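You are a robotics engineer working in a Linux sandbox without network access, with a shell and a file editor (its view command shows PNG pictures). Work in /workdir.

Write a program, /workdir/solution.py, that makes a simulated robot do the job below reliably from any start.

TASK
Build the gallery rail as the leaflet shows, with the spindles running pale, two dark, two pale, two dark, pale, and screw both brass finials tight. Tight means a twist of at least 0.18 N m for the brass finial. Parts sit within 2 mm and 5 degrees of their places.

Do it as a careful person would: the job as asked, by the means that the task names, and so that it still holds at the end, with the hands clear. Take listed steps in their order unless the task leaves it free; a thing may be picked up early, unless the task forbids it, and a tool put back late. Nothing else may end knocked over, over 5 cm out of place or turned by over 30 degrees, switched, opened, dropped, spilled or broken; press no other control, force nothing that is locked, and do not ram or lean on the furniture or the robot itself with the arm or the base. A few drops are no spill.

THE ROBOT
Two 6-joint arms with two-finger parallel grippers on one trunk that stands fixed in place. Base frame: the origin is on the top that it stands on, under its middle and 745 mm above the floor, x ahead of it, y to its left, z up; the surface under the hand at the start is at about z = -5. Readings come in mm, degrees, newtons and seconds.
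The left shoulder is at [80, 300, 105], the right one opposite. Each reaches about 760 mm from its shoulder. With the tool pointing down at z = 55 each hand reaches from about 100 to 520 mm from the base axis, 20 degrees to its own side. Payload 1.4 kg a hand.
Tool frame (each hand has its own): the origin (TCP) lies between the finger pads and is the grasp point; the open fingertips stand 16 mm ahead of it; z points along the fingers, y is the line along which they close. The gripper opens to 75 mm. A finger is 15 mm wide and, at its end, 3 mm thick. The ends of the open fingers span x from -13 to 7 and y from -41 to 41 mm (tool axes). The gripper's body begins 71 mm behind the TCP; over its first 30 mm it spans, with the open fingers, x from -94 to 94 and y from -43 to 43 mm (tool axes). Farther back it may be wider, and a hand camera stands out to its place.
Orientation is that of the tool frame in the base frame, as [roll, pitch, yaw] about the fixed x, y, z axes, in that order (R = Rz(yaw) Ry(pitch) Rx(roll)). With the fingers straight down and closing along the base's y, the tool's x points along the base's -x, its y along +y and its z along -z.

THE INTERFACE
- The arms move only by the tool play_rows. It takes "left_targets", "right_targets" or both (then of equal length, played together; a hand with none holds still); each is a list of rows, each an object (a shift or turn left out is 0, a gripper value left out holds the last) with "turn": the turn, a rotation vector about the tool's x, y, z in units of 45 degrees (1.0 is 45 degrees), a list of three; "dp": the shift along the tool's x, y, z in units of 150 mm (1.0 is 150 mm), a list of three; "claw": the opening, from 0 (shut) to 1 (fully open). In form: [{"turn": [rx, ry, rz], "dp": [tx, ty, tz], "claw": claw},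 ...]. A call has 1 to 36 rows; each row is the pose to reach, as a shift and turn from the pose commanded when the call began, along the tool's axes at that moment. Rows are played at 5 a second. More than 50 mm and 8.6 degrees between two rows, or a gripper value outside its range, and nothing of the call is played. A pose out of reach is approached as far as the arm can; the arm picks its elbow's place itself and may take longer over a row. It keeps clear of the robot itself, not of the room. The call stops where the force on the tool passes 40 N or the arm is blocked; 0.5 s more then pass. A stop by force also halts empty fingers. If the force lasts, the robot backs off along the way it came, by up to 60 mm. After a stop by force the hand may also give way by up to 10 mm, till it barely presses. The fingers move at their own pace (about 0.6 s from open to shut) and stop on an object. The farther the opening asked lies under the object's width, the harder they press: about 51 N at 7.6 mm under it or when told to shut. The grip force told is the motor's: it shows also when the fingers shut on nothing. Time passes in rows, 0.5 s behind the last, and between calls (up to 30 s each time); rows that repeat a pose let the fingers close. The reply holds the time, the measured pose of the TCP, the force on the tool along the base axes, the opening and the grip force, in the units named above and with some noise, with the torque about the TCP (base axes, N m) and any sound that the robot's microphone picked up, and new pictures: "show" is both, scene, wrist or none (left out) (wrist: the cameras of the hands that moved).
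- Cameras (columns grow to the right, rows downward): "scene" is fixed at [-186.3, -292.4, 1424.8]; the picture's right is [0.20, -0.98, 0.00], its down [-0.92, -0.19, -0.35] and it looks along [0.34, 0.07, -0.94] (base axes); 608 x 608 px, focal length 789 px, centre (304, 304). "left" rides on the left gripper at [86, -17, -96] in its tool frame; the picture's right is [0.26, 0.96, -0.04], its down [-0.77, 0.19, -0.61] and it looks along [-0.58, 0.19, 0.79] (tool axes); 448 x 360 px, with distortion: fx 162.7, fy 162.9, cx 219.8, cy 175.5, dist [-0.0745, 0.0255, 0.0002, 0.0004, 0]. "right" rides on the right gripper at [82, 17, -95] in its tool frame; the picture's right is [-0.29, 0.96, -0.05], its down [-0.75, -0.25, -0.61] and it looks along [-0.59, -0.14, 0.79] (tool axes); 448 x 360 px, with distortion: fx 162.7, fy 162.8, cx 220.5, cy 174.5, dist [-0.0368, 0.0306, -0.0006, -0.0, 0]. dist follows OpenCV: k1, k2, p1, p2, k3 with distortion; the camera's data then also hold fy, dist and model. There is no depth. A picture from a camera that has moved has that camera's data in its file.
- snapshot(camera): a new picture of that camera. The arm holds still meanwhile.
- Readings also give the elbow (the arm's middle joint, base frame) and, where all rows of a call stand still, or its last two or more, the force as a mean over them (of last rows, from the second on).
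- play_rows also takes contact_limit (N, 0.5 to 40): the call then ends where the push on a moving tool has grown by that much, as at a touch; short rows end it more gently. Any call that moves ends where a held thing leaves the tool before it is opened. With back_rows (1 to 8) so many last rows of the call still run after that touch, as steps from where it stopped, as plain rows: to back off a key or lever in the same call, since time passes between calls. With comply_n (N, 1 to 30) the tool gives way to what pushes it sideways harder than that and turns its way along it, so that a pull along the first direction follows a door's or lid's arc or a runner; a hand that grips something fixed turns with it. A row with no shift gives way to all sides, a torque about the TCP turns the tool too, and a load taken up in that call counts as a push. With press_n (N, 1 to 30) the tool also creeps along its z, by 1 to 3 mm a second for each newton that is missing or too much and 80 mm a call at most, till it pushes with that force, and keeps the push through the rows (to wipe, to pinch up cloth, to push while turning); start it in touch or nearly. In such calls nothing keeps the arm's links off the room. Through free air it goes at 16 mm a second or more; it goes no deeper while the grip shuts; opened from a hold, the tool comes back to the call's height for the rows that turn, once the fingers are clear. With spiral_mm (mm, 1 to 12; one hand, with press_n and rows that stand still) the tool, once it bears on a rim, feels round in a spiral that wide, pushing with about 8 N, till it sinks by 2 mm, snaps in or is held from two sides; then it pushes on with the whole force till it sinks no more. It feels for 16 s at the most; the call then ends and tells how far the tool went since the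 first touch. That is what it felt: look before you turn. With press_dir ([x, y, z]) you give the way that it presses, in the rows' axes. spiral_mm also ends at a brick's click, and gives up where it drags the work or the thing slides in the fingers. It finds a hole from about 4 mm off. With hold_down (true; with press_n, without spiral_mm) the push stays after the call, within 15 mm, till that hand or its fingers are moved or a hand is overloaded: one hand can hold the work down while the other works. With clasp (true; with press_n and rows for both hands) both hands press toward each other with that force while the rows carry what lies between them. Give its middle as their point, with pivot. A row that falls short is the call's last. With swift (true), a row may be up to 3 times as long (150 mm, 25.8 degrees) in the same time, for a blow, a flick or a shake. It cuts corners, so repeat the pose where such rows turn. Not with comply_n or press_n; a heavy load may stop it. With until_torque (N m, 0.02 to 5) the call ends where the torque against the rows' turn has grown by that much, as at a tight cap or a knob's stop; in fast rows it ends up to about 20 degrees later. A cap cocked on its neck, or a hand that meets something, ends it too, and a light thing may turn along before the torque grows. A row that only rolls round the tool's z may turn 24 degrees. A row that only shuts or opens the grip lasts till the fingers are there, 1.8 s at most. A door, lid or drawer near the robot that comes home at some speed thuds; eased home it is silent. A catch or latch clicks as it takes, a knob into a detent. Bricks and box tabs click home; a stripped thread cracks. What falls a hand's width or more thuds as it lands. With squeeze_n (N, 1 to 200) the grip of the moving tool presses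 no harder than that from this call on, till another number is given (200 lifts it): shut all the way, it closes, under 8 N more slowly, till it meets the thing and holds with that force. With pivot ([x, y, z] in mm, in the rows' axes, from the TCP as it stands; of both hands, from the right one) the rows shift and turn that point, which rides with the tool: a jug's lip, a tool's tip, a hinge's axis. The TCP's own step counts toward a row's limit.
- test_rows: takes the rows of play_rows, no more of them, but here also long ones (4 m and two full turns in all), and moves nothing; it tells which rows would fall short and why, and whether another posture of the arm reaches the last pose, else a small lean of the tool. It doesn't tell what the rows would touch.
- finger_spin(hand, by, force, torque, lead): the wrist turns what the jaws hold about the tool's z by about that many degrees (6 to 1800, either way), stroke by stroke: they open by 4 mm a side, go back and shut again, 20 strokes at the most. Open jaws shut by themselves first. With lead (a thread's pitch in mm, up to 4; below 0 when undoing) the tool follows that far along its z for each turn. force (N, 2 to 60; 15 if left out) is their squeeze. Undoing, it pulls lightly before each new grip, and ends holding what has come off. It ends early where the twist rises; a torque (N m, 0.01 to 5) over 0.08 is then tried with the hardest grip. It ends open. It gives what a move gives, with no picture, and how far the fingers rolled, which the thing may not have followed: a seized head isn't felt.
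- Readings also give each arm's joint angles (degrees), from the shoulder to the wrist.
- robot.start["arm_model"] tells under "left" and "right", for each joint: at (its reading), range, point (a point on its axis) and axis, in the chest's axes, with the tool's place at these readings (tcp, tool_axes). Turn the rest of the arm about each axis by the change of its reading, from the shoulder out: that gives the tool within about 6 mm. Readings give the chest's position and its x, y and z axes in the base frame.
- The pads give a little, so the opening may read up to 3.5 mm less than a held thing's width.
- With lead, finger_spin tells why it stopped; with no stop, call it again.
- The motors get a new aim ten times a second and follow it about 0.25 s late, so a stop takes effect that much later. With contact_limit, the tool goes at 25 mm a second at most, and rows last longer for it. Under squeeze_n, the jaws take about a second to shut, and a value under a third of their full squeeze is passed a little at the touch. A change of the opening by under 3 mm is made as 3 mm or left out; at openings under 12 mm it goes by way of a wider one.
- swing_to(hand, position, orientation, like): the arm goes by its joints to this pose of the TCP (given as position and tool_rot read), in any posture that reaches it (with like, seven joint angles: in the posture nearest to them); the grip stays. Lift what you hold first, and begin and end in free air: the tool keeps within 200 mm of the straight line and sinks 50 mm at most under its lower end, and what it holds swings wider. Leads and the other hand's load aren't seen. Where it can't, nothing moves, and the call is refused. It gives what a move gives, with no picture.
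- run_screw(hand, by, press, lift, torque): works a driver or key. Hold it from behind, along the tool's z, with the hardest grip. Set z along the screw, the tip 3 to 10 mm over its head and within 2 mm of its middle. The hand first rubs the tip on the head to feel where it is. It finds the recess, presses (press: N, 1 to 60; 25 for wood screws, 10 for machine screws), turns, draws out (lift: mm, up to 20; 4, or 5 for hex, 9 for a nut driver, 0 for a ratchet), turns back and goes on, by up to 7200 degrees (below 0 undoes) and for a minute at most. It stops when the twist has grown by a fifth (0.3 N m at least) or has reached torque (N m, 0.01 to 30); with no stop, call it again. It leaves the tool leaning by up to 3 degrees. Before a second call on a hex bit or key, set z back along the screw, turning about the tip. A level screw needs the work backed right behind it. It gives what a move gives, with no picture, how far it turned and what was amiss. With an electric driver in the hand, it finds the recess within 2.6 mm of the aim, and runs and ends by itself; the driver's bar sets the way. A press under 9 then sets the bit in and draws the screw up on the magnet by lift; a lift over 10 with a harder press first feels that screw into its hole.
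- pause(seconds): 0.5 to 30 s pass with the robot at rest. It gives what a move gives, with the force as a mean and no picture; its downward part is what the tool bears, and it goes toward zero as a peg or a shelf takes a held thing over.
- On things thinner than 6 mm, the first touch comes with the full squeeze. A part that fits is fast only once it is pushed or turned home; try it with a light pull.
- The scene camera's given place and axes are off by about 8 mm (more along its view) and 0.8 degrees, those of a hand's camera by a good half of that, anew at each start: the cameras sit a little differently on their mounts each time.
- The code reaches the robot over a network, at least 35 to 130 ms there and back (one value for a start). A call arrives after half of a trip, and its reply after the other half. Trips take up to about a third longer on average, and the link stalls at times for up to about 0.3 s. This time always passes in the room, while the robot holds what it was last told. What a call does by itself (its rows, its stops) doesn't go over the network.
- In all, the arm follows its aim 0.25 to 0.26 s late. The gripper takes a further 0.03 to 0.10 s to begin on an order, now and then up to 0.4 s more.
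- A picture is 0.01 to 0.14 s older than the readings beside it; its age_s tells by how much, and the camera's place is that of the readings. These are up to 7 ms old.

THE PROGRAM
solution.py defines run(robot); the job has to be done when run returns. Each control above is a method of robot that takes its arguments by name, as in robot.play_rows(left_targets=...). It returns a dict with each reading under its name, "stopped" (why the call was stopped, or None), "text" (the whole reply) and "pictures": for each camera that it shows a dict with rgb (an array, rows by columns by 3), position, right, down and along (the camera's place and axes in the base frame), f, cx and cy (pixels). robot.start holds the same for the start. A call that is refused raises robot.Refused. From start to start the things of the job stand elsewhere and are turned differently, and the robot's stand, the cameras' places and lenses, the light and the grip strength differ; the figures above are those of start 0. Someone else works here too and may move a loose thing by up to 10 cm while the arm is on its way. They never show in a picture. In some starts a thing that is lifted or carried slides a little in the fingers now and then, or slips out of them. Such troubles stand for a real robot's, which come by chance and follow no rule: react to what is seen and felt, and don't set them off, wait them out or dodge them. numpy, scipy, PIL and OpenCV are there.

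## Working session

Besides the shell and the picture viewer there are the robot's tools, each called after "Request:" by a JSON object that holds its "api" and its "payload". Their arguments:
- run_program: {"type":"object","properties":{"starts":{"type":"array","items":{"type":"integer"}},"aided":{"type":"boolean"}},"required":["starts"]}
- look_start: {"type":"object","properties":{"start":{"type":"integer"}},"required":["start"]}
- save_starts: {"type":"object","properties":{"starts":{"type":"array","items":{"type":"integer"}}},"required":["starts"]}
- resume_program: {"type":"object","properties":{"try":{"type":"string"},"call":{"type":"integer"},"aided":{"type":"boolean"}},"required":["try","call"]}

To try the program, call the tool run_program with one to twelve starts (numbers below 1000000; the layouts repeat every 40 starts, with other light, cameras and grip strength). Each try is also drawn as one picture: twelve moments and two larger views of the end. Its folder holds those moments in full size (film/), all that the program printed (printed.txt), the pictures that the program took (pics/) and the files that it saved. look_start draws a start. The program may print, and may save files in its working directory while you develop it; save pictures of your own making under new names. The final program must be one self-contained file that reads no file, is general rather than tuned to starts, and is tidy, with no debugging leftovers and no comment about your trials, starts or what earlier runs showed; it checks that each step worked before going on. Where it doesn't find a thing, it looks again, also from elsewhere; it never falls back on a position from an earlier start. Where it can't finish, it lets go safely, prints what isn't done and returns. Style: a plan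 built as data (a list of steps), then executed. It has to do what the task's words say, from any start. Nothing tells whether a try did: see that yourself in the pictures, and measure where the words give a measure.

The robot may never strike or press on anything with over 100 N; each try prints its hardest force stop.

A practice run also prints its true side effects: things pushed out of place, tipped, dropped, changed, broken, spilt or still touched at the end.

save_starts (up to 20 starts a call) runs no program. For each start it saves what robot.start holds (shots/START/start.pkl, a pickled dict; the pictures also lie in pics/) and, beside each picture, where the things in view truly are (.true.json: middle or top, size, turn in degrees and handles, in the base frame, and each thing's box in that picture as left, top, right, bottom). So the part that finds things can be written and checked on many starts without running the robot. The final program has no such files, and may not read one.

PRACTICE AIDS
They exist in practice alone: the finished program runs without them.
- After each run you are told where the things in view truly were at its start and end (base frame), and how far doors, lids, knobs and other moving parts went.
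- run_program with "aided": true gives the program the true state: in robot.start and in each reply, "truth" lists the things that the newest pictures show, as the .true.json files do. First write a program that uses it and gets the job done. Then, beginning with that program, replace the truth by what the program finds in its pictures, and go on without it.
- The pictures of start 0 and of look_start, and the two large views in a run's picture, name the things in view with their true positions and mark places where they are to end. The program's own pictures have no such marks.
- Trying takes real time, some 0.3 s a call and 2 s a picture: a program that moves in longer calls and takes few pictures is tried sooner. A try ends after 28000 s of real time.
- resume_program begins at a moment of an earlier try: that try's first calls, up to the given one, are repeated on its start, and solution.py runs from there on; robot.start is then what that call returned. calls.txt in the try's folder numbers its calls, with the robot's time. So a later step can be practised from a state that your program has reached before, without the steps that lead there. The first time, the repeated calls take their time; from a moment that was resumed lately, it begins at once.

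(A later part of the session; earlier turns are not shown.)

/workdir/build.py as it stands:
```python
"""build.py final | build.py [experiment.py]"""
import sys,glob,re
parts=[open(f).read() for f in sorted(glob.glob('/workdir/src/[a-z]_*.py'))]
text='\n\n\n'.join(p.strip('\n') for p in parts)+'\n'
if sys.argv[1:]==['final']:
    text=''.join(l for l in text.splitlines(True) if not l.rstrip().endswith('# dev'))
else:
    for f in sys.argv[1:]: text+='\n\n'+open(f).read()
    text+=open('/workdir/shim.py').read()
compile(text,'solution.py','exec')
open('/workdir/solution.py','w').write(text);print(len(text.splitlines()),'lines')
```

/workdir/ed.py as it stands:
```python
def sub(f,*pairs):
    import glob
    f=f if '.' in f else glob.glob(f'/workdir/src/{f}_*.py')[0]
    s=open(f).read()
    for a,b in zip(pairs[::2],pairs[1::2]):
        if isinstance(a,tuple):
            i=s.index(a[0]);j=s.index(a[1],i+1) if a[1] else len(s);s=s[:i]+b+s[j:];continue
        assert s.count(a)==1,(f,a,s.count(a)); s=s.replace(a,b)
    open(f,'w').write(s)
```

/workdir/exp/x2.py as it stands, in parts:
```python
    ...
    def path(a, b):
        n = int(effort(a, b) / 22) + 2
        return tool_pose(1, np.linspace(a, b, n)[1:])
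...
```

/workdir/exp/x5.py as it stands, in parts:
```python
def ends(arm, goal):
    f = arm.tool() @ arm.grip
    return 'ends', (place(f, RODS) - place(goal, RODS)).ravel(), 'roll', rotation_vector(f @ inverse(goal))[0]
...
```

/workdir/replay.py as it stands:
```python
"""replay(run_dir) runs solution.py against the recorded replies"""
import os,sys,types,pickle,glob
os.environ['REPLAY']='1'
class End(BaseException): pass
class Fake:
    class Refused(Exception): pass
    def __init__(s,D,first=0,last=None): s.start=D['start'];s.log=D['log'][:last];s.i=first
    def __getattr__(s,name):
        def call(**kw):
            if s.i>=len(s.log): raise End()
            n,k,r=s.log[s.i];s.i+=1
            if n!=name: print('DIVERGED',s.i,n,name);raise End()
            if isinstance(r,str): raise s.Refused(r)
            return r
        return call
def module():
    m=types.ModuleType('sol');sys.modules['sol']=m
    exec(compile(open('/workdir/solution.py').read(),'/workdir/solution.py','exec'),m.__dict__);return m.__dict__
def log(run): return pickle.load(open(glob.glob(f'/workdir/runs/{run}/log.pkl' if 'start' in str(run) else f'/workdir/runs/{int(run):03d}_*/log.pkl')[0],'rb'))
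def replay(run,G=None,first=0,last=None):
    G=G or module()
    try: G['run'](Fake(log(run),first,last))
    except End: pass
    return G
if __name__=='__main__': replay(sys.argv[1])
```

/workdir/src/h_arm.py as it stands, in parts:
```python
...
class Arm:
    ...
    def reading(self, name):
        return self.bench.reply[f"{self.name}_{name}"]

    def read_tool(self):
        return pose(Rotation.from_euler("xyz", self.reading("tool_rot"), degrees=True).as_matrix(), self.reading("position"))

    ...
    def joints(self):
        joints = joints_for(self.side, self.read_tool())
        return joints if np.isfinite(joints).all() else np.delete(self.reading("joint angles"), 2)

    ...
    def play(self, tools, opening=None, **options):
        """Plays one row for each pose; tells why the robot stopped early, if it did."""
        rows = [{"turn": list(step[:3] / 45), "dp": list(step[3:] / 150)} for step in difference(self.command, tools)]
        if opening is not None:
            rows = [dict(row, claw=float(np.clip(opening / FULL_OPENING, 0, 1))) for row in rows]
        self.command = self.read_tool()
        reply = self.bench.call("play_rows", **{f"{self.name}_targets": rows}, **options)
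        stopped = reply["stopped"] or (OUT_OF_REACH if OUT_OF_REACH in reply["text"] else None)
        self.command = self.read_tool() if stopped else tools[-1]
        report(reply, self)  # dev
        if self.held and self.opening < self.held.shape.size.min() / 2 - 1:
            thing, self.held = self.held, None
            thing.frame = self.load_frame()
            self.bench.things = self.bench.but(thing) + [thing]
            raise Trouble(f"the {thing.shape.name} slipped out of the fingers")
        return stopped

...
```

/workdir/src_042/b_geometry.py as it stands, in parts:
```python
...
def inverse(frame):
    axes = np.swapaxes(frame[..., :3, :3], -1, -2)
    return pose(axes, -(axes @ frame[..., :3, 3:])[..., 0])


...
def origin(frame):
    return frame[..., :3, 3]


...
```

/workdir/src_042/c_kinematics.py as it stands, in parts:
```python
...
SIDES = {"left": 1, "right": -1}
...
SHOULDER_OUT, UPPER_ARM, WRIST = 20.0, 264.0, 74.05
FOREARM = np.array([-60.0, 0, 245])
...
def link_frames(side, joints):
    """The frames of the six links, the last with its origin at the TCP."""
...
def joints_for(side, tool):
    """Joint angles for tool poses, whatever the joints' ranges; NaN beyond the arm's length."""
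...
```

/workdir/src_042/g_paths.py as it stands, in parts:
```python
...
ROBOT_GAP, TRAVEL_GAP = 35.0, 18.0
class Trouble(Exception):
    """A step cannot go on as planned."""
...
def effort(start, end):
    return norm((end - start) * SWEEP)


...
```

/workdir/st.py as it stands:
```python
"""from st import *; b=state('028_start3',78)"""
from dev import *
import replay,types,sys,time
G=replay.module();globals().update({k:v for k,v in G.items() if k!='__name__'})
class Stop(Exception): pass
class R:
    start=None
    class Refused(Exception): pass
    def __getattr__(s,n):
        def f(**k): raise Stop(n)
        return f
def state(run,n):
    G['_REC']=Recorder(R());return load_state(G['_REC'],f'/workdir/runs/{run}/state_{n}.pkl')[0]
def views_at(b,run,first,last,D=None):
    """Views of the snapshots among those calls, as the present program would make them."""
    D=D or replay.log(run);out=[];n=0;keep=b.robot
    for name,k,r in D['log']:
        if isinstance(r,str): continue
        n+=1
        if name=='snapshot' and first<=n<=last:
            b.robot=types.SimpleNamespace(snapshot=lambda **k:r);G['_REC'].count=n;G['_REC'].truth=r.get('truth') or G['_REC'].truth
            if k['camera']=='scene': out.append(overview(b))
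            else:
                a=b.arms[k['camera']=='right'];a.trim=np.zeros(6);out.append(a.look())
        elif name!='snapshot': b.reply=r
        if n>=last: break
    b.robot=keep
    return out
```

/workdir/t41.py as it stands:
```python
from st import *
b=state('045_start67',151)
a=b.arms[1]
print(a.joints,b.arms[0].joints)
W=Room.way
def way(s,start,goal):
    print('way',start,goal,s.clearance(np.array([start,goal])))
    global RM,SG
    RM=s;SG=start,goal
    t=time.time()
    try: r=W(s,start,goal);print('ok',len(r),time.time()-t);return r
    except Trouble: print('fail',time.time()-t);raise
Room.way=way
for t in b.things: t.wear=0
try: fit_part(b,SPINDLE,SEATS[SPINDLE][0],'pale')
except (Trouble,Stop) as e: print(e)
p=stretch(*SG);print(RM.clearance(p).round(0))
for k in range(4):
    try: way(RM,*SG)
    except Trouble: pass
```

```bash
cd /workdir && cat src/i_survey.py
```

```text
# ----------------------------------------------------------------------------- finding things

LOOKOUT = np.array([0.0, -20, 100, 84, 90, 0])
SWINGS, WIDER_SWINGS = (0, 55, -55), (80, 28, -28, -80)
WORK_AREA = np.array([[-120.0, -900], [850, 900]])
RESTING = looseness((0.5, 0.5, 10), (10, 10, 2))


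def lookout(swing):
    return LOOKOUT + swing * np.eye(6)[0]


def sweep(bench, swings=SWINGS):
    """Pictures all round each arm, from close above its own foot; the arms end parked."""
    views = []
    for arm in bench.arms:
        for swing in swings:
            arm.travel(lookout(swing), FULL_OPENING)
            views.append(arm.look())
        arm.park()
    return views


def overview(bench):
    """The scene camera's picture, set right by the board."""
    picture = bench.robot.snapshot(camera="scene")["pictures"]["scene"]
    view = View(picture, bench.base() @ camera_pose(picture))
    bench.blank_robot(view)
    if bench.board_found:
        slopes = difference(AS_IS, view.frame @ inverse(nudged(view.frame, np.eye(6) * 0.01))).T / 0.01
        doubt = slopes @ np.linalg.inv(looseness(0.8, 9)) @ slopes.T
        view.frame = inverse(align(view, doubt, bench.but(*bench.all_of(BOARD))).frame) @ view.frame
    seen(view)  # dev
    bench.scene = view
    return view


def on_table(bench, spots):
    """Those of the spots that lie around the board or within the table's edges, as the scene camera shows them."""
    table = ndimage.grey_opening(bench.scene.colour_map("any", bench.things) <= 0, 9)
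    shown = bench.scene.look_up(ndimage.grey_closing(table, 75), bench.scene.project(spots[:, :3]))
    return spots[shown | (BOARD.bounds.distance(spots[:, :3]) < 170)]


def strewn(bench, count):
    """Random spots (x, y, z, heading) at the table's height before the robot."""
    spots = RANDOM.uniform([*WORK_AREA[0], 0, -180], [*WORK_AREA[1], 0, 180], (count, 4))
    spots[:, :2], spots[:, 2] = place(bench.base(), spots[:, :3])[:, :2], TABLE
    return spots


def scattered(centre, reach, count):
    return RANDOM.uniform([-reach, -reach, 0, -180], [reach, reach, 0, 180], (count, 4)) + (*centre[:2], TABLE, 0)


def search(views, shape, known, spots):
    """The spot and stance in which the views show the shape best, and how clearly (up to 1 a view)."""
    images = [view.colour_map(shape.colour, known) for view in views]
    spread = np.array([1, 1, 0, 0]) * np.median(shape.size) / 4 + [2, 2, 0, 1200 / shape.size.max()]
    found = []
    for stance in shape.stances:
        def score(spots):
            return sum(view.presence(image, shape, flat(spots) @ stance) for view, image in zip(views, images))

        def promise(spots):
            cores = place(flat(spots) @ stance, shape.middle + (shape.inside[:8] - shape.middle) / 2)
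            return sum(view.look_up(image, view.project(cores)).mean(-1) for view, image in zip(views, images))

        spot, clarity = climb(score, best_of(promise, spots, len(spots) // 25 + 100), spread)
        found.append((clarity, spot, stance))
    return sorted(found, key=lambda each: -each[0])


def find_board(bench, views):
    """Makes the board the frame of everything; its row of holes is on the robot's side."""
    images = [view.colour_map("warm") for view in views]
    level = BOARD_THICKNESS + TABLE_HEIGHT

    def presence(spots):
        return np.array([view.presence(image, BOARD, bench.base() @ flat(spots)) for view, image in zip(views, images)])

    spot, clarity = climb(lambda spots: presence(spots).sum(0),
                          RANDOM.uniform([100, -500, level, -180], [600, 500, level, 0], (6000, 4)), [20, 20, 0, 6])
    trace("board", spot, clarity)  # dev
    if clarity < 0.6:
        return
    order = np.argsort(-presence([spot])[:, 0])
    bench.calibration.expect_board(spot)
    bench.things = [Thing(BOARD, AS_IS), Thing(CLAMPS, AS_IS)] + [Thing(ROD, shift(rod)) for rod in RODS]
    for view in (views[index] for index in order):
        if view.arm:
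            view.arm.trim = np.zeros(6)
            view.arm.sight_board(view)
    bench.board_found = bool(bench.calibration.sightings)


def viewpoints(arm, room, target, distances, lean=22, count=2500):
    """Free postures in which the hand's camera faces a point; with the tool's poses and the camera's places."""
    leans = RANDOM.normal(size=(count, 3)) * (lean, lean, 0)
    tools = pose(rotation(leans)) @ turn(UP, RANDOM.uniform(-180, 180, count)) @ TOOL_DOWN
    rays = unit(RANDOM.uniform([-0.55, -0.7, 1], [0.55, -0.2, 1], (count, 3))) * RANDOM.uniform(*distances, (count, 1))
    tools = shift(target - origin(tools @ arm.field.frame @ shift(rays))) @ tools
    postures, eyes = arm.posture(tools), origin(tools @ arm.field.frame)
    good = in_range(postures, 4) & (angle_between(eyes - target, UP) < 35 + lean)
    good &= np.cumsum(good) <= 600
    if good.any():
        good[good] = room.clearance(arm.true(postures[good])) > 1.5 * TRAVEL_GAP
    return postures[good], tools[good], eyes[good]


def share_in_sight(arm, tools, points, things, balls):
    """How many of the points the hand's camera shows at each tool pose, past its fingers, the things and the balls."""
    eyes = origin(tools @ arm.field.frame)[:, None]
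    shown = ~arm.field.hidden(place(inverse(tools), points), [])
    for part in (part for thing in things for part in thing.boxes()):
        shown &= part.entry(eyes, points - eyes, margin=1) > 0.98
    centres = balls[:, :3] - eyes
    along = unit(points - eyes) @ np.swapaxes(centres, 1, 2)
    nearest = np.clip(along, 0, 0.96 * norm(points - eyes)[..., None])
    return (shown & (norm(centres)[:, None] ** 2 + nearest * (nearest - 2 * along) > (balls[:, 3] + 4) ** 2).all(-1)).mean(-1)


def board_in_sight(arm, tools, balls):
    return share_in_sight(arm, tools, BOARD_TOP.inside[::3], arm.bench.but(*arm.bench.all_of(BOARD)), balls)


def board_views(bench, arm, count=6):
    """Pictures of the board, rather from above, in postures that differ as much as they can."""
    views, room = [], arm.room(FULL_OPENING)
    for _ in range(count):
        choices = [viewpoints(arm, room, point + 20 * Y, (210, 340), count=1500) for point in (RODS[0] * 0.7, 0 * X, RODS[1] * 0.7)]
        postures, tools, eyes = map(np.concatenate, zip(*choices))
        if not len(postures):
            break
        earlier = np.array([each.joints for each in bench.calibration.sightings if each.side == arm.side] + [LOOKOUT])
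        novelty = cdist(postures * (1, 1, 1, 1, 1.5, 0.7), earlier * (1, 1, 1, 1, 1.5, 0.7)).min(1)
        novelty *= np.minimum(board_in_sight(arm, tools, room.robot), 0.5) / 0.5 * unit(eyes * (0, 1, 1) - 30 * Y)[:, 2]
        arm.travel(postures[(novelty - effort(arm.joints, postures) / 40).argmax()])
        views.append(arm.look())
    return views


def learn_errors(bench, arm, views):
    """Fits an arm's errors to its pictures of the board, beginning with the one that makes them agree best."""
    calibration, tries = bench.calibration, [(0, [])]
    proven = [sighting for sighting in calibration.sightings if sighting.side in calibration.proven]
    for first in range(len(views)):
        calibration.rest_on(proven)
        for view in views[first:] + views[:first] + views:
            arm.trim = np.zeros(6)
            arm.sight_board(view)
        tries.append((sum(sorted(view.anchored for view in views)[-5:]) / 5, calibration.sightings))
        trace("agreement", tries[-1][0])  # dev
        if tries[-1][0] > 0.94:
            break
    agreement, sightings = max(tries, key=lambda each: each[0])
    calibration.rest_on(sightings if agreement > 0.82 else proven)
    if agreement <= 0.82:
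        raise Trouble(f"the {arm.name} hand's pictures of the board do not agree")
    calibration.proven.add(arm.side)


def refresh(bench, views):
    """Gives earlier hand pictures the benefit of the calibration as it now stands."""
    for view in views:
        if view.arm:
            view.arm.trim = np.zeros(6)
            view.frame = view.arm.tool(view.joints) @ bench.calibration.mount(view.arm.side)


def close_view(bench, things, earlier):
    """A picture of things from close by, from another side than the earlier ones, and with the board if it can be."""
    points = np.vstack([thing.probes() for thing in things])
    points, options = points[RANDOM.permutation(len(points))[:50]], []
    target = (points.min(0) + points.max(0)) / 2
    covers, nearest = bench.but(*things, *bench.near(target)), 160 + 0.6 * norm(points - target).max()
    telling = things[0].frame[:3, 1:3] if things[0].shape is RAIL else np.eye(3)    # it looks alike all along its length
    for arm, distances in itertools.product(bench.arms, ((nearest, nearest + 80), (nearest + 80, nearest + 230))):
        room = replace(arm.room(FULL_OPENING), floor=PARTS_TOP)
        postures, tools, eyes = viewpoints(arm, room, target, distances)
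        novelty = reduce(np.minimum, [angle_between((eyes - target) @ telling, (view.eye - target) @ telling) for view in earlier], 50)
        merit = 150 * share_in_sight(arm, tools, points, covers, room.robot) + 30 * board_in_sight(arm, tools, room.robot)
        merit += novelty - norm(eyes - target) / 5 - effort(arm.joints, postures) / 40 - effort(arm.other.joints, PARKED) / 40
        options += [(value, arm, posture) for value, posture in zip(merit, postures)]
    if not options:
        raise Trouble("no hand gets a view of that spot")
    _, arm, posture = max(options, key=lambda option: option[0])
    arm.travel(posture, FULL_OPENING)
    return arm.look()


def overlaps(thing, others):
    """Whether the thing would reach into one of the large things whose places are well known."""
    return any(part.distance(thing.probes()).min() < -4
               for other in others if other.shape in (BOARD, RAIL, SPINDLE_BLOCK) and not other.doubtful for part in other.boxes())


def recognise(views, shapes, centre, reach, others):
    """The thing of one of these shapes whose outline two of the views show best near a point, if any."""
    found = []
    for shape in shapes:
        for clarity, spot, stance in search(views, shape, others, scattered(centre, reach, 3000 + 100 * reach)):
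            if clarity < 0.3 * len(views):
                continue
            standing, covers = abs(stance[2, 2]) > 0.5, others + Thing(shape, flat(spot)).contents()
            swings = ((0, 30, 60) if shape is POST else (0,)) if standing else range(0, 360, 30 if shape is FINIAL else 180)
            for swing in swings:
                fits = [fit([view], shape, flat(spot + (0, 0, 0, swing)), RESTING, covers, (6, 4, 3, 2, 2), stance) for view in views]
                fits = sorted(fits, key=lambda each: -each.share * min(each.matched, 40))[:2]
                apart = norm(origin(fits[0].frame) - origin(fits[1].frame))
                merit = np.mean([each.share * min(each.matched / 12, 1) for each in fits]) + clarity / len(views) / 2 - apart / 100
                thing = Thing(shape, levelled(fits[0].frame) @ stance)
                found += [(merit, thing)] * (not overlaps(thing, others))
                trace("   ?", shape.name, round(stance[2, 2]), swing, clarity, [(f.matched, f.share) for f in fits], apart, merit)  # dev
    return max(found, key=lambda each: each[0], default=(0, None))


def stocked(bench, views, thing):
    """Whether a block shows at least half of the spindles that are not known to be elsewhere."""
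    contents = thing.contents()
    shares = [fit(views, SPINDLE, each.frame, looseness(0.5, 2), {thing, *contents} - {each}).share for each in contents]
    return sum(share > 0.5 for share in shares) >= (len(contents) - len(bench.all_of(SPINDLE))) // 2


def examine(bench, guess, shapes, views):
    """What close pictures, which are added to the views, show at the place of a guess."""
    close = []
    for enough in (np.inf, 1.05, 0.95, 0.85):
        with bench.imagined(added=[guess]):
            close.append(close_view(bench, [guess], close))
        views.append(close[-1])
        if len(close) > 1:
            merit, thing = recognise(close, shapes, guess.middle(), 40, bench.things)
            if merit > enough and stocked(bench, close, thing):
                return thing
            if merit < 0.4 + 0.08 * len(close):
                break
    return None


def levelled(frame):
    return flat([*origin(frame)[:2], TABLE, heading(frame)])


def find(bench, views, shapes, around=None):
    """A thing of one of these shapes that is not yet known: picks likely spots, near the board first, and looks closely."""
    mistaken = []
    for reach in (400, 400, np.inf, np.inf):
        spots = on_table(bench, strewn(bench, 100000) if around is None else scattered(around, 160, 15000))
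        spots = spots[(BOARD.bounds.distance(spots[:, :3]) < reach) | (around is not None)]
        for spot in mistaken:
            spots = spots[norm(spots[:, :2] - spot[:2]) > 70]
        if not len(spots):
            break
        clarity, spot, stance, shape = max((search(views, shape, bench.things, spots)[0] + (shape,) for shape in shapes),
                                           key=lambda each: each[0])
        trace("candidate", shape.name, clarity, place(bench.calibration.board(), [spot[:3]])[0])  # dev
        if clarity < 0.5:
            continue
        with suppress(Trouble):
            if thing := examine(bench, Thing(shape, flat(spot) @ stance), shapes, views):
                trace("found", thing.shape.name, place(bench.calibration.board(), [thing.middle()])[0], thing.frame[2, 2], true_place(bench, thing.shape, thing.frame))  # dev
                return thing
        mistaken.append(spot)
    return None


def sketch(bench, views, shape):
    """Enters a large thing where the views show it best, without a closer look."""
    spots = strewn(bench, 60000) if shape is LEAFLET else on_table(bench, strewn(bench, 60000))
    clarity, spot, stance = search(views, shape, bench.but(*bench.all_of(shape)), spots)[0]
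    trace("sketch", shape.name, clarity, place(bench.calibration.board(), [spot[:3]])[0])  # dev
    bench.things = bench.but(*bench.all_of(shape)) + [Thing(shape, flat(spot) @ stance)][:int(clarity > 0.5)]


def survey_board(bench):
    """Finds the board and learns each arm's errors by it."""
    views = bench.views
    for swings in (SWINGS, WIDER_SWINGS):
        if not bench.board_found:
            views += sweep(bench, swings)
            find_board(bench, views + [overview(bench)])
            refresh(bench, views)
    if not bench.board_found:
        raise Trouble("the board is nowhere to be seen")
    views.append(overview(bench))
    sketch(bench, views, LEAFLET)
    for arm in bench.arms:
        if not bench.calibration.knows(arm):
            close = board_views(bench, arm)
            learn_errors(bench, arm, close)
            views += close
    refresh(bench, views)
    trace("calibration", bench.calibration.values[:4], [sum(s.side == k for s in bench.calibration.sightings) for k in (1, -1)])  # dev
    for shape in (LEAFLET, POST_BLOCK):
        sketch(bench, views, shape)


def survey_parts(bench):
    for kinds, count in (([RAIL], 1), ([SPINDLE_BLOCK], 1), ([POST, FINIAL], 2)):
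        while shapes := [shape for shape in kinds if len(bench.all_of(shape)) < count]:
            thing = find(bench, bench.views, shapes)
            if not thing:
                bench.views = sweep(bench, WIDER_SWINGS) + [overview(bench)]
                raise Trouble(f"a {shapes[0].name} is still missing")
            bench.things += [thing] + thing.contents()
    bench.floor = TABLE
```

```bash
cd /workdir && cat > /tmp/e.py <<'E'
from ed import sub
sub('c', '''def gravity_torques(''', '''def wrist_reach(joints):
    """How far the wrist is out from the first joint's axis; the arm loses its way near that axis."""
    upper, fore, hand = np.moveaxis(np.radians(np.cumsum(joints[..., 1:4], -1)), -1, 0)
    return SHOULDER_OUT + UPPER_ARM * np.sin(upper) + FOREARM[0] * np.cos(fore) + FOREARM[2] * np.sin(fore) + WRIST * np.sin(hand)


def gravity_torques(''')
sub('g', 'ROBOT_GAP, TRAVEL_GAP = 35.0, 18.0', 'ROBOT_GAP, TRAVEL_GAP, WRIST_GAP = 35.0, 18.0, 70.0',
'''        return np.minimum(gaps.min(1), np.minimum(others, itself) - ROBOT_GAP + TRAVEL_GAP)

    def way(self, start, goal):
        """Postures that lead from one to the other through free air; it may be tight near both ends."""
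''','''        spare = np.minimum(np.minimum(others, itself) - ROBOT_GAP, wrist_reach(joints) - WRIST_GAP)
        return np.minimum(gaps.min(1), spare + TRAVEL_GAP)

    def way(self, start, goal, gap=TRAVEL_GAP):
        """Postures that lead from one to the other through free air; it may be tight near both ends."""
''',
'''(tight + 0.12 * effort(ends, path[:, None])).min(1), TRAVEL_GAP)''','''(tight + gap / 150 * effort(ends, path[:, None])).min(1), gap)''',
'for number in range(400):','for number in range(300):',
'''        raise Trouble("there is no free way for the arm")''','''        if gap < TRAVEL_GAP:
            raise Trouble("there is no free way for the arm")
        return self.way(start, goal, TRAVEL_GAP / 2)''')
sub('h','''        joints = joints_for(self.side, self.read_tool())
        return joints if np.isfinite(joints).all() else np.delete(self.reading("joint angles"), 2)
''','''        finer, told = joints_for(self.side, self.read_tool()), np.delete(self.reading("joint angles"), 2)
        return finer if np.abs(finer - told).max() < 30 else told
''')
E
PYTHONPATH=/workdir python /tmp/e.py && python build.py && python t41.py | tail -4; cat > t42.py <<'E'
from st import *
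import glob
for d in sorted(glob.glob('runs/04[345]_*')):
    D=replay.log(d[5:]);w=[];dd=[]
    for name,k,r in D['log']:
        if isinstance(r,str) or name=='snapshot': continue
        for s in SIDES:
            q=np.delete(r[s+'_joint angles'],2);w.append(wrist_reach(q))
    print(d,np.sort(w)[:4].round(0))
q=np.array([10,-20,50,30,80,10.]);f=link_frames(1,q);print(origin(inverse(f[0])@f[4]),wrist_reach(q))
E
python t42.py
```

```text
2667 lines
[-40.75  -5.94 111.63  68.98  88.01 -30.51] [-68.97  -0.08  88.25  83.43  89.95   0.33]
[151 0s] route spindle 2.07 right 2 direct
way [-40.42  -5.47 111.44  67.53  86.37 -31.58] [48.97 42.15 48.11 75.22 89.13 -0.34] [14.63 20.99]
runs/043_start46 [180. 181. 182. 182.]
runs/043_start50 [146. 150. 153. 153.]
runs/043_start52 [-332.  102.  131.  131.]
runs/043_start53 [133. 143. 155. 156.]
runs/043_start55 [95. 95. 95. 95.]
runs/043_start58 [ 97. 170. 179. 179.]
runs/044_start46 [165. 165. 165. 165.]
runs/044_start53 [165. 179. 179. 180.]
runs/044_start59 [ 91. 100. 110. 134.]
runs/044_start62 [142. 144. 147. 148.]
runs/044_start63 [  9. 151. 179. 179.]
runs/044_start64 [113. 116. 131. 145.]
runs/045_start65 [124. 124. 124. 124.]
runs/045_start66 [ 85. 156. 164. 173.]
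runs/045_start67 [99. 99. 99. 99.]
runs/045_start68 [156. 158. 162. 162.]
runs/045_start70 [-8. -7. -7. -7.]
runs/045_start73 [138. 138. 138. 138.]
[ 64.37  -0.   527.28] 64.37433908519479Traceback (most recent call last):
  File "/workdir/t41.py", line 15, in <module>
    try: fit_part(b,SPINDLE,SEATS[SPINDLE][0],'pale')
         ~~~~~~~~^^^^^^^^^^^^^^^^^^^^^^^^^^^^^^^^^^^^
  File "/workdir/solution.py", line 2507, in fit_part
    bring(bench, min(spare, key=cost), seat)
    ~~~~~^^^^^^^^^^^^^^^^^^^^^^^^^^^^^^^^^^^
  File "/workdir/solution.py", line 2128, in bring
    carry(arm, thing, grip, site)
    ~~~~~^^^^^^^^^^^^^^^^^^^^^^^^
  File "/workdir/solution.py", line 2109, in carry
    take(arm, thing, grip, exact=bool(site.mouths))
    ~~~~^^^^^^^^^^^^^^^^^^^^^^^^^^^^^^^^^^^^^^^^^^^
  File "/workdir/solution.py", line 1977, in take
    arm.travel(arm.posture(tool @ shift(-STAND_OFF * UP)), opening)
    ~~~~~~~~~~^^^^^^^^^^^^^^^^^^^^^^^^^^^^^^^^^^^^^^^^^^^^^^^^^^^^^
  File "/workdir/solution.py", line 1198, in travel
    path = self.room(widest, self.load(), alone=False).way(self.true(self.joints), self.true(goal))
  File "/workdir/t41.py", line 11, in way
    try: r=W(s,start,goal);print('ok',len(r),time.time()-t);return r
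           ~^^^^^^^^^^^^^^
  File "/workdir/solution.py", line 982, in way
    return self.way(start, goal, TRAVEL_GAP / 2)
           ~~~~~~~~^^^^^^^^^^^^^^^^^^^^^^^^^^^^^
TypeError: way() takes 3 positional arguments but 4 were given
```

```bash
cd /workdir && sed -i 's/def way(s,start,goal):/def way(s,start,goal,*a):/; s/r=W(s,start,goal)/r=W(s,start,goal,*a)/' t41.py && python t41.py | cut -c1-100 | tail -12; cat > t42.py <<'E'
from st import *
for d in ('043_start52','044_start63'):
    D=replay.log(d);n=0;L=[]
    for name,k,r in D['log']:
        if isinstance(r,str): continue
        n+=1
        if name=='snapshot': continue
        L.append((n,k,r))
    for i,(n,k,r) in enumerate(L):
        for s in SIDES:
            q=np.delete(r[s+'_joint angles'],2)
            if wrist_reach(q)<30:
                for n,k,r in L[i-1:i+3]: print(d,n,s,r[s+'_joint angles'],len(k.get(s+'_targets',[])),r['clock'],r['text'][:100].replace('\n',' '))
E
python t42.py
```

```text
way [-40.42  -5.47 111.44  67.53  86.37 -31.58] [48.97 42.15 48.11 75.22 89.13 -0.34] [14.63 20.99]
ok 152 1.7037031650543213
way [-40.42  -5.47 111.44  67.53  86.37 -31.58] [48.97 42.15 48.11 75.22 89.13 -0.34] [14.63 20.99]
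way [-40.42  -5.47 111.44  67.53  86.37 -31.58] [48.97 42.15 48.11 75.22 89.13 -0.34] [14.63 20.99]
ok 146 0.007330179214477539
ok 146 3.068453788757324
way [-40.42  -5.47 111.44  67.53  86.37 -31.58] [48.97 42.15 48.11 75.22 89.13 -0.34] [14.63 20.99]
ok 154 0.5348777770996094
way [-40.42  -5.47 111.44  67.53  86.37 -31.58] [48.97 42.15 48.11 75.22 89.13 -0.34] [14.63 20.99]
way [-40.42  -5.47 111.44  67.53  86.37 -31.58] [48.97 42.15 48.11 75.22 89.13 -0.34] [14.63 20.99]
ok 146 0.007044315338134766
ok 146 2.89168381690979
043_start52 85 left [-70.0, -0.3, 0.0, 88.5, 83.7, 90.1, -0.3] 0 223.9 clock: 223.9 left_position: [145.5, 537.3, 192.8] left_tool_rot: [179.8, 8.2, -110.2] left_contact_f
043_start52 86 left [60.0, -60.4, 0.0, 32.7, 65.1, 119.0, -77.4] 36 233.2 clock: 233.2 left_position: [38.2, 573.9, 576.8] left_tool_rot: [36.2, 30.6, 37.6] left_contact_forc
043_start52 87 left [89.1, 25.2, 0.0, 84.4, 65.8, 133.7, -8.9] 26 239.1 clock: 239.1 left_position: [185.3, -52.9, 125.7] left_tool_rot: [136.1, -1.7, 84.5] left_contact_fo
043_start52 90 left [89.1, 25.2, 0.0, 84.4, 65.9, 133.7, -8.9] 0 240.7 clock: 240.7 left_position: [185.2, -52.9, 125.8] left_tool_rot: [136.1, -1.6, 84.5] left_contact_fo
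044_start63 449 right [-10.0, -6.7, 0.0, 137.8, 20.4, 59.8, -40.7] 3 647.4 clock: 647.4 left_position: [146.8, 535.5, 191.4] left_tool_rot: [-179.7, 8.2, -110.3] left_contact_
044_start63 450 right [-7.7, -50.0, 0.0, 94.4, 13.6, 28.8, 26.5] 36 654.0 clock: 654.0 left_position: [146.8, 535.5, 191.4] left_tool_rot: [-179.7, 8.2, -110.4] left_contact_
044_start63 451 right [74.2, 48.2, 0.0, 60.8, 28.7, 92.9, 1.6] 20 658.6 clock: 658.6 left_position: [146.7, 535.5, 191.4] left_tool_rot: [-179.7, 8.2, -110.3] left_contact_
044_start63 452 right [74.6, 49.2, 0.0, 63.2, 24.8, 93.0, 1.8] 3 659.8 clock: 659.8 left_position: [146.8, 535.5, 191.4] left_tool_rot: [-179.7, 8.2, -110.3] left_contact_
```

```bash
cd /workdir && cat src/m_screwing.py src/n_recovery.py
```

```text
# ----------------------------------------------------------------------------- screwing

SNUG, TIGHT = 0.15, 0.38        # twists in N m
FULL_THREAD = 360 * (ROD_TOP - LEAD_IN - POST_HEIGHT - RAIL_THICKNESS) / PITCH
WAYS_IN = np.array([(0, 0, -50), (-35, 0, -30), (35, 0, -30), (-45, 0, -12), (55, 0, -12)])


@dataclass
class Turner:
    """A hand that turns a finial on its rod, stroke by stroke."""
    arm: Arm
    finial: Thing
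    grip: np.ndarray
    angles: np.ndarray          # the headings along one stroke that screws it down

    def tools(self, angles):
        return shift(origin(self.finial.frame)) @ turn(UP, angles) @ self.grip

    def angle(self):
        return (heading(self.arm.tool() @ inverse(self.grip)) - self.angles.mean() + 180) % 360 - 180 + self.angles.mean()

    def swing(self, angle, speed=1.0, **options):
        return self.arm.follow(self.arm.posture(self.tools(np.linspace(self.angle(), angle, 50))), speed, **options)

    def way_in(self):
        """The heading at which the open hand gets around the finial best, and the pose to start from."""
        angles = self.angles[::2]
        tools = self.tools(angles)[:, None, None] @ shift(np.linspace(0.25, 1, 4)[:, None] * WAYS_IN[:, None])
        postures = self.arm.posture(tools)
        gaps = self.arm.room(60).clearance(self.arm.true(postures.reshape(-1, 6))).reshape(postures.shape[:-1])
        merit = np.minimum(gaps, 14).min(-1) - strain(postures).max(-1) - 100 * ~in_range(postures).all(-1)
        angle, way = np.unravel_index((merit - WAYS_IN[:, 2] / 15).argmax(), merit.shape)
        return angles[angle], tools[angle, way, -1]

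    def stroke(self, start, end, speed, twist):
        """Grips at one heading and turns toward another; gives how far, and whether that twist ended it."""
        self.swing(start, opening=42)
        self.arm.fingers(0)
        if abs(self.arm.opening - HANDLING[FINIAL].width) > 4:
            self.finial.doubtful = True
            raise Trouble("the finial is not between the fingers")
        before = self.angle()
        stopped = self.swing(end, speed, until_torque=twist)
        turned = before - self.angle()
        trace("stroke", turned, bool(stopped), self.arm.reading("torque"), self.arm.reading("contact_force"), self.arm.opening)  # dev
        self.arm.fingers(42)
        return turned, "torque" in (stopped or "")

    def screw_down(self):
        """Turns until the finial stands firm against the full twist."""
        finial, first, twist, idle = self.finial, self.angles[0], SNUG, 0
        while finial.turned < 2 * FULL_THREAD and idle < 4:
            turned, snug = self.stroke(first, self.angles[-1], 1.0, twist)
            if snug or finial.turned > 1.1 * FULL_THREAD:
                further, firm = self.stroke(first, self.angles[:13][-1], 0.25, TIGHT)
                if firm:
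                    finial.turned += turned
                    return
                turned, twist = turned + further, min(twist + 0.05, TIGHT)
            finial.turned, idle = finial.turned + turned, (idle + 1) * (turned < 10)
            finial.frame = shift([*origin(finial.frame)[:2], ROD_TOP - LEAD_IN - PITCH * min(finial.turned, FULL_THREAD) / 360])
        finial.turned, finial.doubtful = 0.0, True
        raise Trouble("the finial does not get tight")


def best_turner(bench, finial):
    """The hand and hold that make the longest strokes while leaning least."""
    angles, choices = np.arange(360, -360, -5.0), []
    for arm, lean in itertools.product(bench.arms, (0, -12, 12, -25, 25, -40, 40, -60)):
        turner = Turner(arm, finial, hold(BARREL, lean, 3), angles)
        postures = arm.posture(turner.tools(angles))
        good = in_range(postures, 3)
        if good.any():
            good[good] = arm.room(42, without=[finial]).clearance(arm.true(postures[good])) > 4
        for run in ndimage.find_objects(ndimage.label(good)[0]):
            choices.append((len(angles[run][:41]) / (1 + abs(lean) / 25), replace(turner, angles=angles[run])))
    merit, turner = max(choices, key=lambda choice: choice[0], default=(0, None))
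    if merit < 2:
        raise Trouble("no hand has room to turn the finial")
    trace("turner", turner.arm.name, merit, turner.grip[2, 2], turner.angles[[0, -1]])  # dev
    return turner


def tighten(bench, seat):
    fit_part(bench, FINIAL, seat)
    finial = occupant(bench, FINIAL, seat)
    turner = best_turner(bench, finial)
    arm, (angle, outside) = turner.arm, turner.way_in()
    arm.travel(arm.posture(outside), 60)
    arm.look()
    try:
        if arm.line(turner.tools(angle), 0.25, contact_limit=10):
            raise Trouble("the hand met something on its way to the finial")
        arm.look()
        arm.settle(turner.tools(angle), 1.0, 2)
        turner.screw_down()
    finally:
        arm.relax()
        arm.fingers(42)
        turner.swing(angle)
        arm.line(outside, 0.3, partly=True, opening=60)
    trace("tightened", finial.turned, arm.look() and true_place(bench, FINIAL, shift(-6 * UP) @ seat.frame))  # dev
    if finial.turned < FULL_THREAD - 500:
        raise Trouble("the finial binds before it is down")

# ----------------------------------------------------------------------------- putting things right

def dropped(bench, shape, frames):
    """The poses in which the shape, lowered from above these, first meets the table or a large flat thing."""
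    points = place(frames, shape.creases[0][::len(shape.creases[0]) // 80])
    ground = np.full(points.shape[:-1], TABLE)
    for thing in bench.all_of(BOARD, CLAMPS, RAIL, SPINDLE_BLOCK, POST_BLOCK):
        for part in thing.boxes() if thing.middle()[2] < PARTS_TOP / 2 else []:
            ground = np.maximum(ground, PARTS_TOP - part.entry(points * (1, 1, 0) + PARTS_TOP * UP, -UP))
    return shift((ground - points[..., 2]).max(-1)[..., None] * UP) @ frames


def stray_pose(bench, views, thing, spots):
    """How well the views show a thing near one of the spots, on whatever it rests and however it leans, and where."""
    shape = thing.shape
    colours = [np.minimum(image, 2 * image) for image in (view.colour_map(shape.colour, bench.things) for view in views)]
    edges = [view.edge_map(bench.things) for view in views]
    coarse, fine = ([cv2.GaussianBlur(image, (0, 0), blur) * np.hypot(blur, 1) for image in edges] for blur in (3, 1.2))
    level, *others = (AS_IS, turn(X, 90)) if shape is RAIL else (turn(Y, 90), AS_IS, turn(X, 180))
    found, swing = [], 1200 / shape.size.max()
    for stance, lean in [(level, 1), (level, 1), (level, 0)] + [(stance, 0) for stance in others]:
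        def frames(samples):
            tilts = turn(Y, samples[..., 4]) @ turn(X, samples[..., 5])
            return dropped(bench, shape, flat(samples[..., :4]) @ tilts @ stance @ shift(-shape.middle))

        def score(samples, images, colour_weight):
            poses = frames(samples)
            tried = sum(norm(samples[:, :2] - point[:2]) < 20 for point in thing.mistaken)
            screened = sum(leaflet.boxes()[0].entry(views[-1].eye, place(poses, [shape.middle])[:, 0] - views[-1].eye) < 0.98
                           for leaflet in bench.all_of(LEAFLET))
            return np.mean([view.likeness(image, shape, poses)
                            + colour_weight * view.look_up(colour, view.project(place(poses, shape.inside[:16]))).mean(-1)
                            for view, image, colour in zip(views, images, colours)], 0) - 0.1 * tried - 0.3 * screened

        spread = np.array([5, 5, 0, swing, lean * swing / 2, lean * 10])
        samples = np.pad(spots, ((0, 0), (0, 2))) + RANDOM.normal(size=(len(spots), 6)) * spread * (1, 1, 1, 1, 2.5, 1.5)
        sample, _ = climb(lambda each: score(each, coarse, 0.25), samples, spread, rounds=6, kept=50)
        samples = sample + RANDOM.normal(size=(1000, 6)) * spread * 0.7
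        samples[:, :3] += RANDOM.normal(size=(1000, 1)) * flat(sample[:4])[:3, 0] * shape.size.max() / 12
        samples[::2, 3] += 180
        sample, merit = climb(lambda each: score(each, fine, 0.1), samples, spread / 2)
        found.append((merit - 0.06 * lean, Thing(shape, frames(sample), stray=True)))
    return max(found, key=lambda each: each[0])


def find_stray(bench, views, thing, around):
    """A thing that has fallen onto or against others near a point: looks from new sides until the looks agree."""
    spots, close, agreed = scattered(around, 230, 25000), [], 0
    spots = spots[np.min([part.distance(spots[:, :3]) for each in bench.things for part in each.boxes()], 0) < 40]
    spots = np.vstack([spots, scattered(around, 40, 2000)])
    enough, within = (0.25, 15) if thing.shape is RAIL else (0.33, 6)
    _, guess = stray_pose(bench, views, thing, spots)
    for _ in range(5):
        with bench.imagined(added=[guess]):
            close.append(close_view(bench, [guess], close))
        before = guess.middle()
        merit, guess = stray_pose(bench, (views + close)[-4:], thing, np.vstack([spots, scattered(before, 30, 2000)]))
        trace("stray", merit, guess.middle(), guess.frame[2, 2], true_place(bench, guess.shape, guess.frame))  # dev
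        agreed = (agreed + 1) * (len(close) > 1 and norm(guess.middle() - before) < within)
        if agreed and merit > enough * 0.8 ** (agreed - 1):
            return guess
    return None


def pitted(view, frame, covers):
    """From -1 where the underside of a rail at this pose shows no row of holes to 1 where it does; 0 out of sight."""
    points = place(frame, np.arange(-160, 160, 2)[:, None] * X)
    shown = ((unit(view.eye - points) @ frame[:3, 2] < -0.25) & ~view.hidden(points, covers)).reshape(len(HOLES), -1)
    levels = view.look_up(view.rgb[..., 0], view.project(points)).reshape(shown.shape)[shown.all(1)]
    if len(levels) < 2:
        return 0.0
    levels = np.median(levels / (np.median(levels, 1)[:, None] + 1), 0)
    trace("pitted", shown.all(1).sum(), levels.min())  # dev
    return ramp(levels.min(), 0.98, 0.86)


def close_views(bench, things, count):
    views = []
    for _ in range(count):
        views.append(close_view(bench, things, views))
    return views


def tell_underside(bench, rail):
    """Tells by its row of holes which of two opposite faces is the rail's underside."""
    views, frames = close_views(bench, [rail], 3), (rail.frame, rail.frame @ rail_stance(180))
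    rail.frame = max(frames, key=lambda frame: sum(pitted(view, frame, bench.but(rail)) for view in views))


def hand_over(giver):
    """Passes the held thing to the other hand, which takes it with an exact hold; gives that arm."""
    bench, taker, thing = giver.bench, giver.other, giver.held
    handling, count = HANDLING[thing.shape], 6000
    places = RANDOM.uniform((220, -120, 170), (430, 120, 380), (count, 3))
    frames = bench.base() @ pose(rotation(RANDOM.normal(size=(count, 3)) * 180), places) @ shift(-thing.shape.middle)
    giving, hand, choices = giver.posture(frames @ inverse(giver.grip)), move_balls(inverse(giver.grip), giver.balls()), []
    for grip in (thing.shape.twins[:, None] @ handling.holds[~handling.rough]).reshape(-1, 4, 4) @ shift(3 * UP):
        balls = move_balls(grip, taker.balls(handling.width))
        gap = (cdist(hand[:, :3], balls[:, :3]) - hand[:, 3:] - balls[:, 3]).min()
        taking = approach(taker, frames @ grip, 0)
        spare = np.minimum(joint_room(giving), joint_room(taking).min(0))
        for index in np.argsort(-spare)[:20]:
            room = min(giver.room(load=giver.load()).clearance(giver.true(giving[[index]])).min(),
                       taker.room(FULL_OPENING).clearance(taker.true(taking[:, index])).min())
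            choices.append((min(spare[index], gap - 5, room / 2) + gap / 20, giving[index], grip))
    merit, posture, grip = max(choices, key=lambda choice: choice[0])
    trace("hand over", merit, posture, grip[:3].ravel())  # dev
    if merit < 3:
        raise Trouble(f"the hands cannot pass the {thing.shape.name} on")
    giver.travel(posture)
    tool = giver.load_frame() @ grip
    taker.travel(taker.posture(tool @ shift(-STAND_OFF * UP)), FULL_OPENING, alone=False)
    taker.line(tool, 0.25, contact_limit=10)
    taker.settle(tool, 1.0, 2)
    taker.fingers(0)
    trace("taken over", taker.opening, difference(tool, taker.tool()))  # dev
    if abs(taker.opening - handling.width) > 4:
        back_off(taker, FULL_OPENING, 80)
        raise Trouble(f"the other hand did not get hold of the {thing.shape.name}")
    taker.grip = taker.first_grip = slid(taker.tool(), giver.load_frame() @ grip) @ inverse(grip)
    taker.held = thing
    back_off(giver, FULL_OPENING, 80)
    return taker


def propped(shape, tilt):
    """A stance with the thing's axis tilted and its lowest corner on the table."""
    corners = place(turn(Y, tilt), np.vstack(shape.pieces))
    return shift((-corners[:, 0].mean(), 0, -corners[:, 2].min())) @ turn(Y, tilt)


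def set_down(arm):
    """Puts what the hand holds on a free part of the table, as near to a stance of its own as the grip allows."""
    thing = arm.held
    thing.frame = arm.load_frame()
    arm.relax()
    arm.line(shift(site_of(thing).rise * UP) @ arm.tool(), 0.25, partly=True)
    for stance in FALLEN.get(thing.shape, thing.shape).stances + [propped(thing.shape, tilt) for tilt in (70, 50, 25)]:
        sites = table_sites(arm.bench, thing, [stance], 40)
        costs = [access(arm, thing, site, inverse(arm.grip)[None]).min() for site in sites]
        if np.isfinite(costs).any():
            with suppress(Trouble):
                put(arm, sites[np.argmin(costs)])
        if not arm.held:
            return
    raise Trouble(f"there is no place to put the {thing.shape.name} down")


def sites_under(thing, sites, reach=15):
    return [site for site in sites if norm((origin(site.frame) - origin(thing.frame))[:2]) < reach]


def block_sites(bench):
    return [Site(block.frame @ shift(hole), (SPINDLE_TENON,)) for block in bench.all_of(SPINDLE_BLOCK) for hole in BLOCK_HOLES]


def find_seated(bench, views, thing):
    """A thing that has fallen right into a free seat near its last place, which has to show more clearly than usual."""
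    seats = [seat for seat in SEATS.get(thing.shape, []) if not occupant(bench, thing.shape, seat)]
    guesses = [Thing(thing.shape, seat.frame, false_alarms=-1) for seat in sites_under(thing, seats, 90)]
    return next((guess for guess in guesses if sight_seated(bench, views, guess, guess.frame)), None)


def refind(bench, views, thing):
    """A thing that is not among the known ones: around its last place, anywhere on the table, or else on others."""
    shapes = [FALLEN.get(thing.shape, thing.shape)]
    found = (find(bench, list(views), shapes, thing.middle())
             or find_seated(bench, views, thing)
             or find(bench, views + sweep(bench) + [overview(bench)], shapes)
             or find_stray(bench, views, thing, thing.middle())
             or find_stray(bench, close_views(bench, bench.all_of(BOARD), 3), thing, BOARD.middle))
    if not found:
        raise Trouble(f"the {thing.shape.name} is nowhere to be seen")
    return found


def follow_block(bench, views):
    """Finds the spindle block again, and with it the spindles that stand in it."""
    block, = bench.all_of(SPINDLE_BLOCK)
    riders = [block] + [each for each in (occupant(bench, SPINDLE, site) for site in block_sites(bench)) if each]
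    with bench.imagined(without=riders):
        frames = refind(bench, views, block).frame @ SPINDLE_BLOCK.twins
    move = frames[norm(difference(block.frame, frames)[:, :3]).argmin()] @ inverse(block.frame)
    for thing in riders:
        thing.frame = move @ thing.frame


def hunt(bench, thing):
    """Looks for a thing that may not be where it is thought to be."""
    before, thing.stray = thing.middle(), False
    in_block = thing.shape is SPINDLE and sites_under(thing, block_sites(bench))
    if not in_block and not sites_under(thing, SEATS[thing.shape]):
        thing.frame = shift((min(before[2], TABLE + 40) - before[2]) * UP) @ thing.frame
    views = close_views(bench, [thing], 2)
    if in_block:
        follow_block(bench, views)
    places = sites_under(thing, SEATS[thing.shape] + block_sites(bench) * (thing.shape is SPINDLE))
    if not any(sight_seated(bench, views, thing, site.frame) for site in places):
        with bench.imagined(without=[thing]):
            found = refind(bench, views, thing)
        thing.frame, thing.stray = found.frame, found.stray
        if thing.shape is RAIL:
            tell_underside(bench, thing)
    thing.doubtful, thing.false_alarms = False, (thing.false_alarms + 1) * (norm(thing.middle() - before) < 6)
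    trace("hunted", thing.shape.name, thing.middle() - before, true_place(bench, thing.shape, thing.frame))  # dev


def salvage(bench, thing):
    """Moves a thing that has fallen onto others to a free place, where it shows well."""
    thing.doubtful, thing.mistaken = True, (*thing.mistaken, thing.middle())
    free_up(bench, thing)
    hunt(bench, thing)
    if thing.stray:
        thing.doubtful = True
        raise Trouble(f"no hand gets at the {thing.shape.name} where it has fallen")


def recover(bench):
    """Empties the hands and looks for everything whose place is in doubt."""
    for arm in bench.arms:
        if arm.held:
            set_down(arm)
    for thing in [thing for thing in bench.things if thing.doubtful]:
        hunt(bench, thing)
        if thing.stray:
            salvage(bench, thing)
```

```bash
cd /workdir && NOT="t board|   \?|steadied" ./tr 044_start59 135 250 "PECK|PRESS|STATE|seated|route|gripped|improv" 110; echo; NOT="t board|   \?|steadied" ./tr 044_start62 380 440 "PECK|PRESS|STATE|seated|route|gripped|improv" 110;  NOT="t board|   \?|steadied" ./tr 044_start62 545 565 . 170
```

```text
145 PECK 0 -16.99 [0.8, 0.3, -0.5]
158 PRESS 12 11.04 [-0.4, 1.0, 0.5]
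161 PRESS 12 11.29 [0.2, 0.2, 0.9]
165 seated? post 41 0.34 0.47 -12.7 11.2 T[-13.9 65.5 -10.1]90
165 STATE TROUBLE the post does not show where it was put 315
178 seated? post 38 0.26 0.3 5.6 0.0 T[-13.8 65.5 -10.]90
216 improvised post right -2.93
222 gripped 0.0 [0.13 -0.04 -0.2 0.0 -0.1 -1.3] T[-72.2 -22.1 -0.6]90
224 STATE TROUBLE the fingers did not close squarely on the post 368
228 seated? post 29 0.28 0.44 4.0 0.0 T[-70. 35.8 -10.1]90

390 PECK 1 -9.52 [-1.0, 0.1, 0.8]
393 PRESS 12 19.3 [0.3, -0.9, 1.0]
396 PRESS 12 18.97 [0.7, 0.3, -0.5]
400 seated? rail 114 0.6 0.89 18.38 18.9 T[-3.3 13.8 10.1]4
400 STATE TROUBLE the rail does not show where it was put 389
405 seated? rail 154 0.61 0.94 22.6 18.3 T[-3.4 13.8 10.4]4
405 route rail 3.34 right 1 direct
412 gripped 25.6 [-0.2 -0.01 0.06 -0.7 0.1 -0.8] T[-6. 14.5 3.5]4
430 PECK 0 -12.09 [-0.4, 0.7, 0.2]
433 PRESS 12 1.42 [0.0, 2.1, -0.2]
437 seated? rail 176 0.91 0.91 -1.4 1.4 T[-4.3 16.8 -1.6]0
437 STATE lay the top rail on 417
437 route finial 2.82 right 5 direct
546 stroke 234.37 False [-0.18, 0.12, 0.06] [3.2, 0.0, 1.6] 24.8
550 stroke 235.19 False [-0.27, 0.31, 0.0] [0.3, -1.3, -0.5] 24.7
554 stroke 234.08 False [0.09, -0.42, 0.02] [-0.3, -0.7, 1.4] 24.8
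558 REPLY stopped in row 3 (right hand): the force on the tool passed its limit at 40 N (the readings are from after the stop); the commanded pose is now the measured one
558 stroke 13.24 True [-0.29, 0.29, -0.06] [1.7, 2.7, 4.2] 24.6
562 stroke 2.22 True [-0.13, -0.05, -0.48] [-1.0, -0.4, 0.1] 24.8
```

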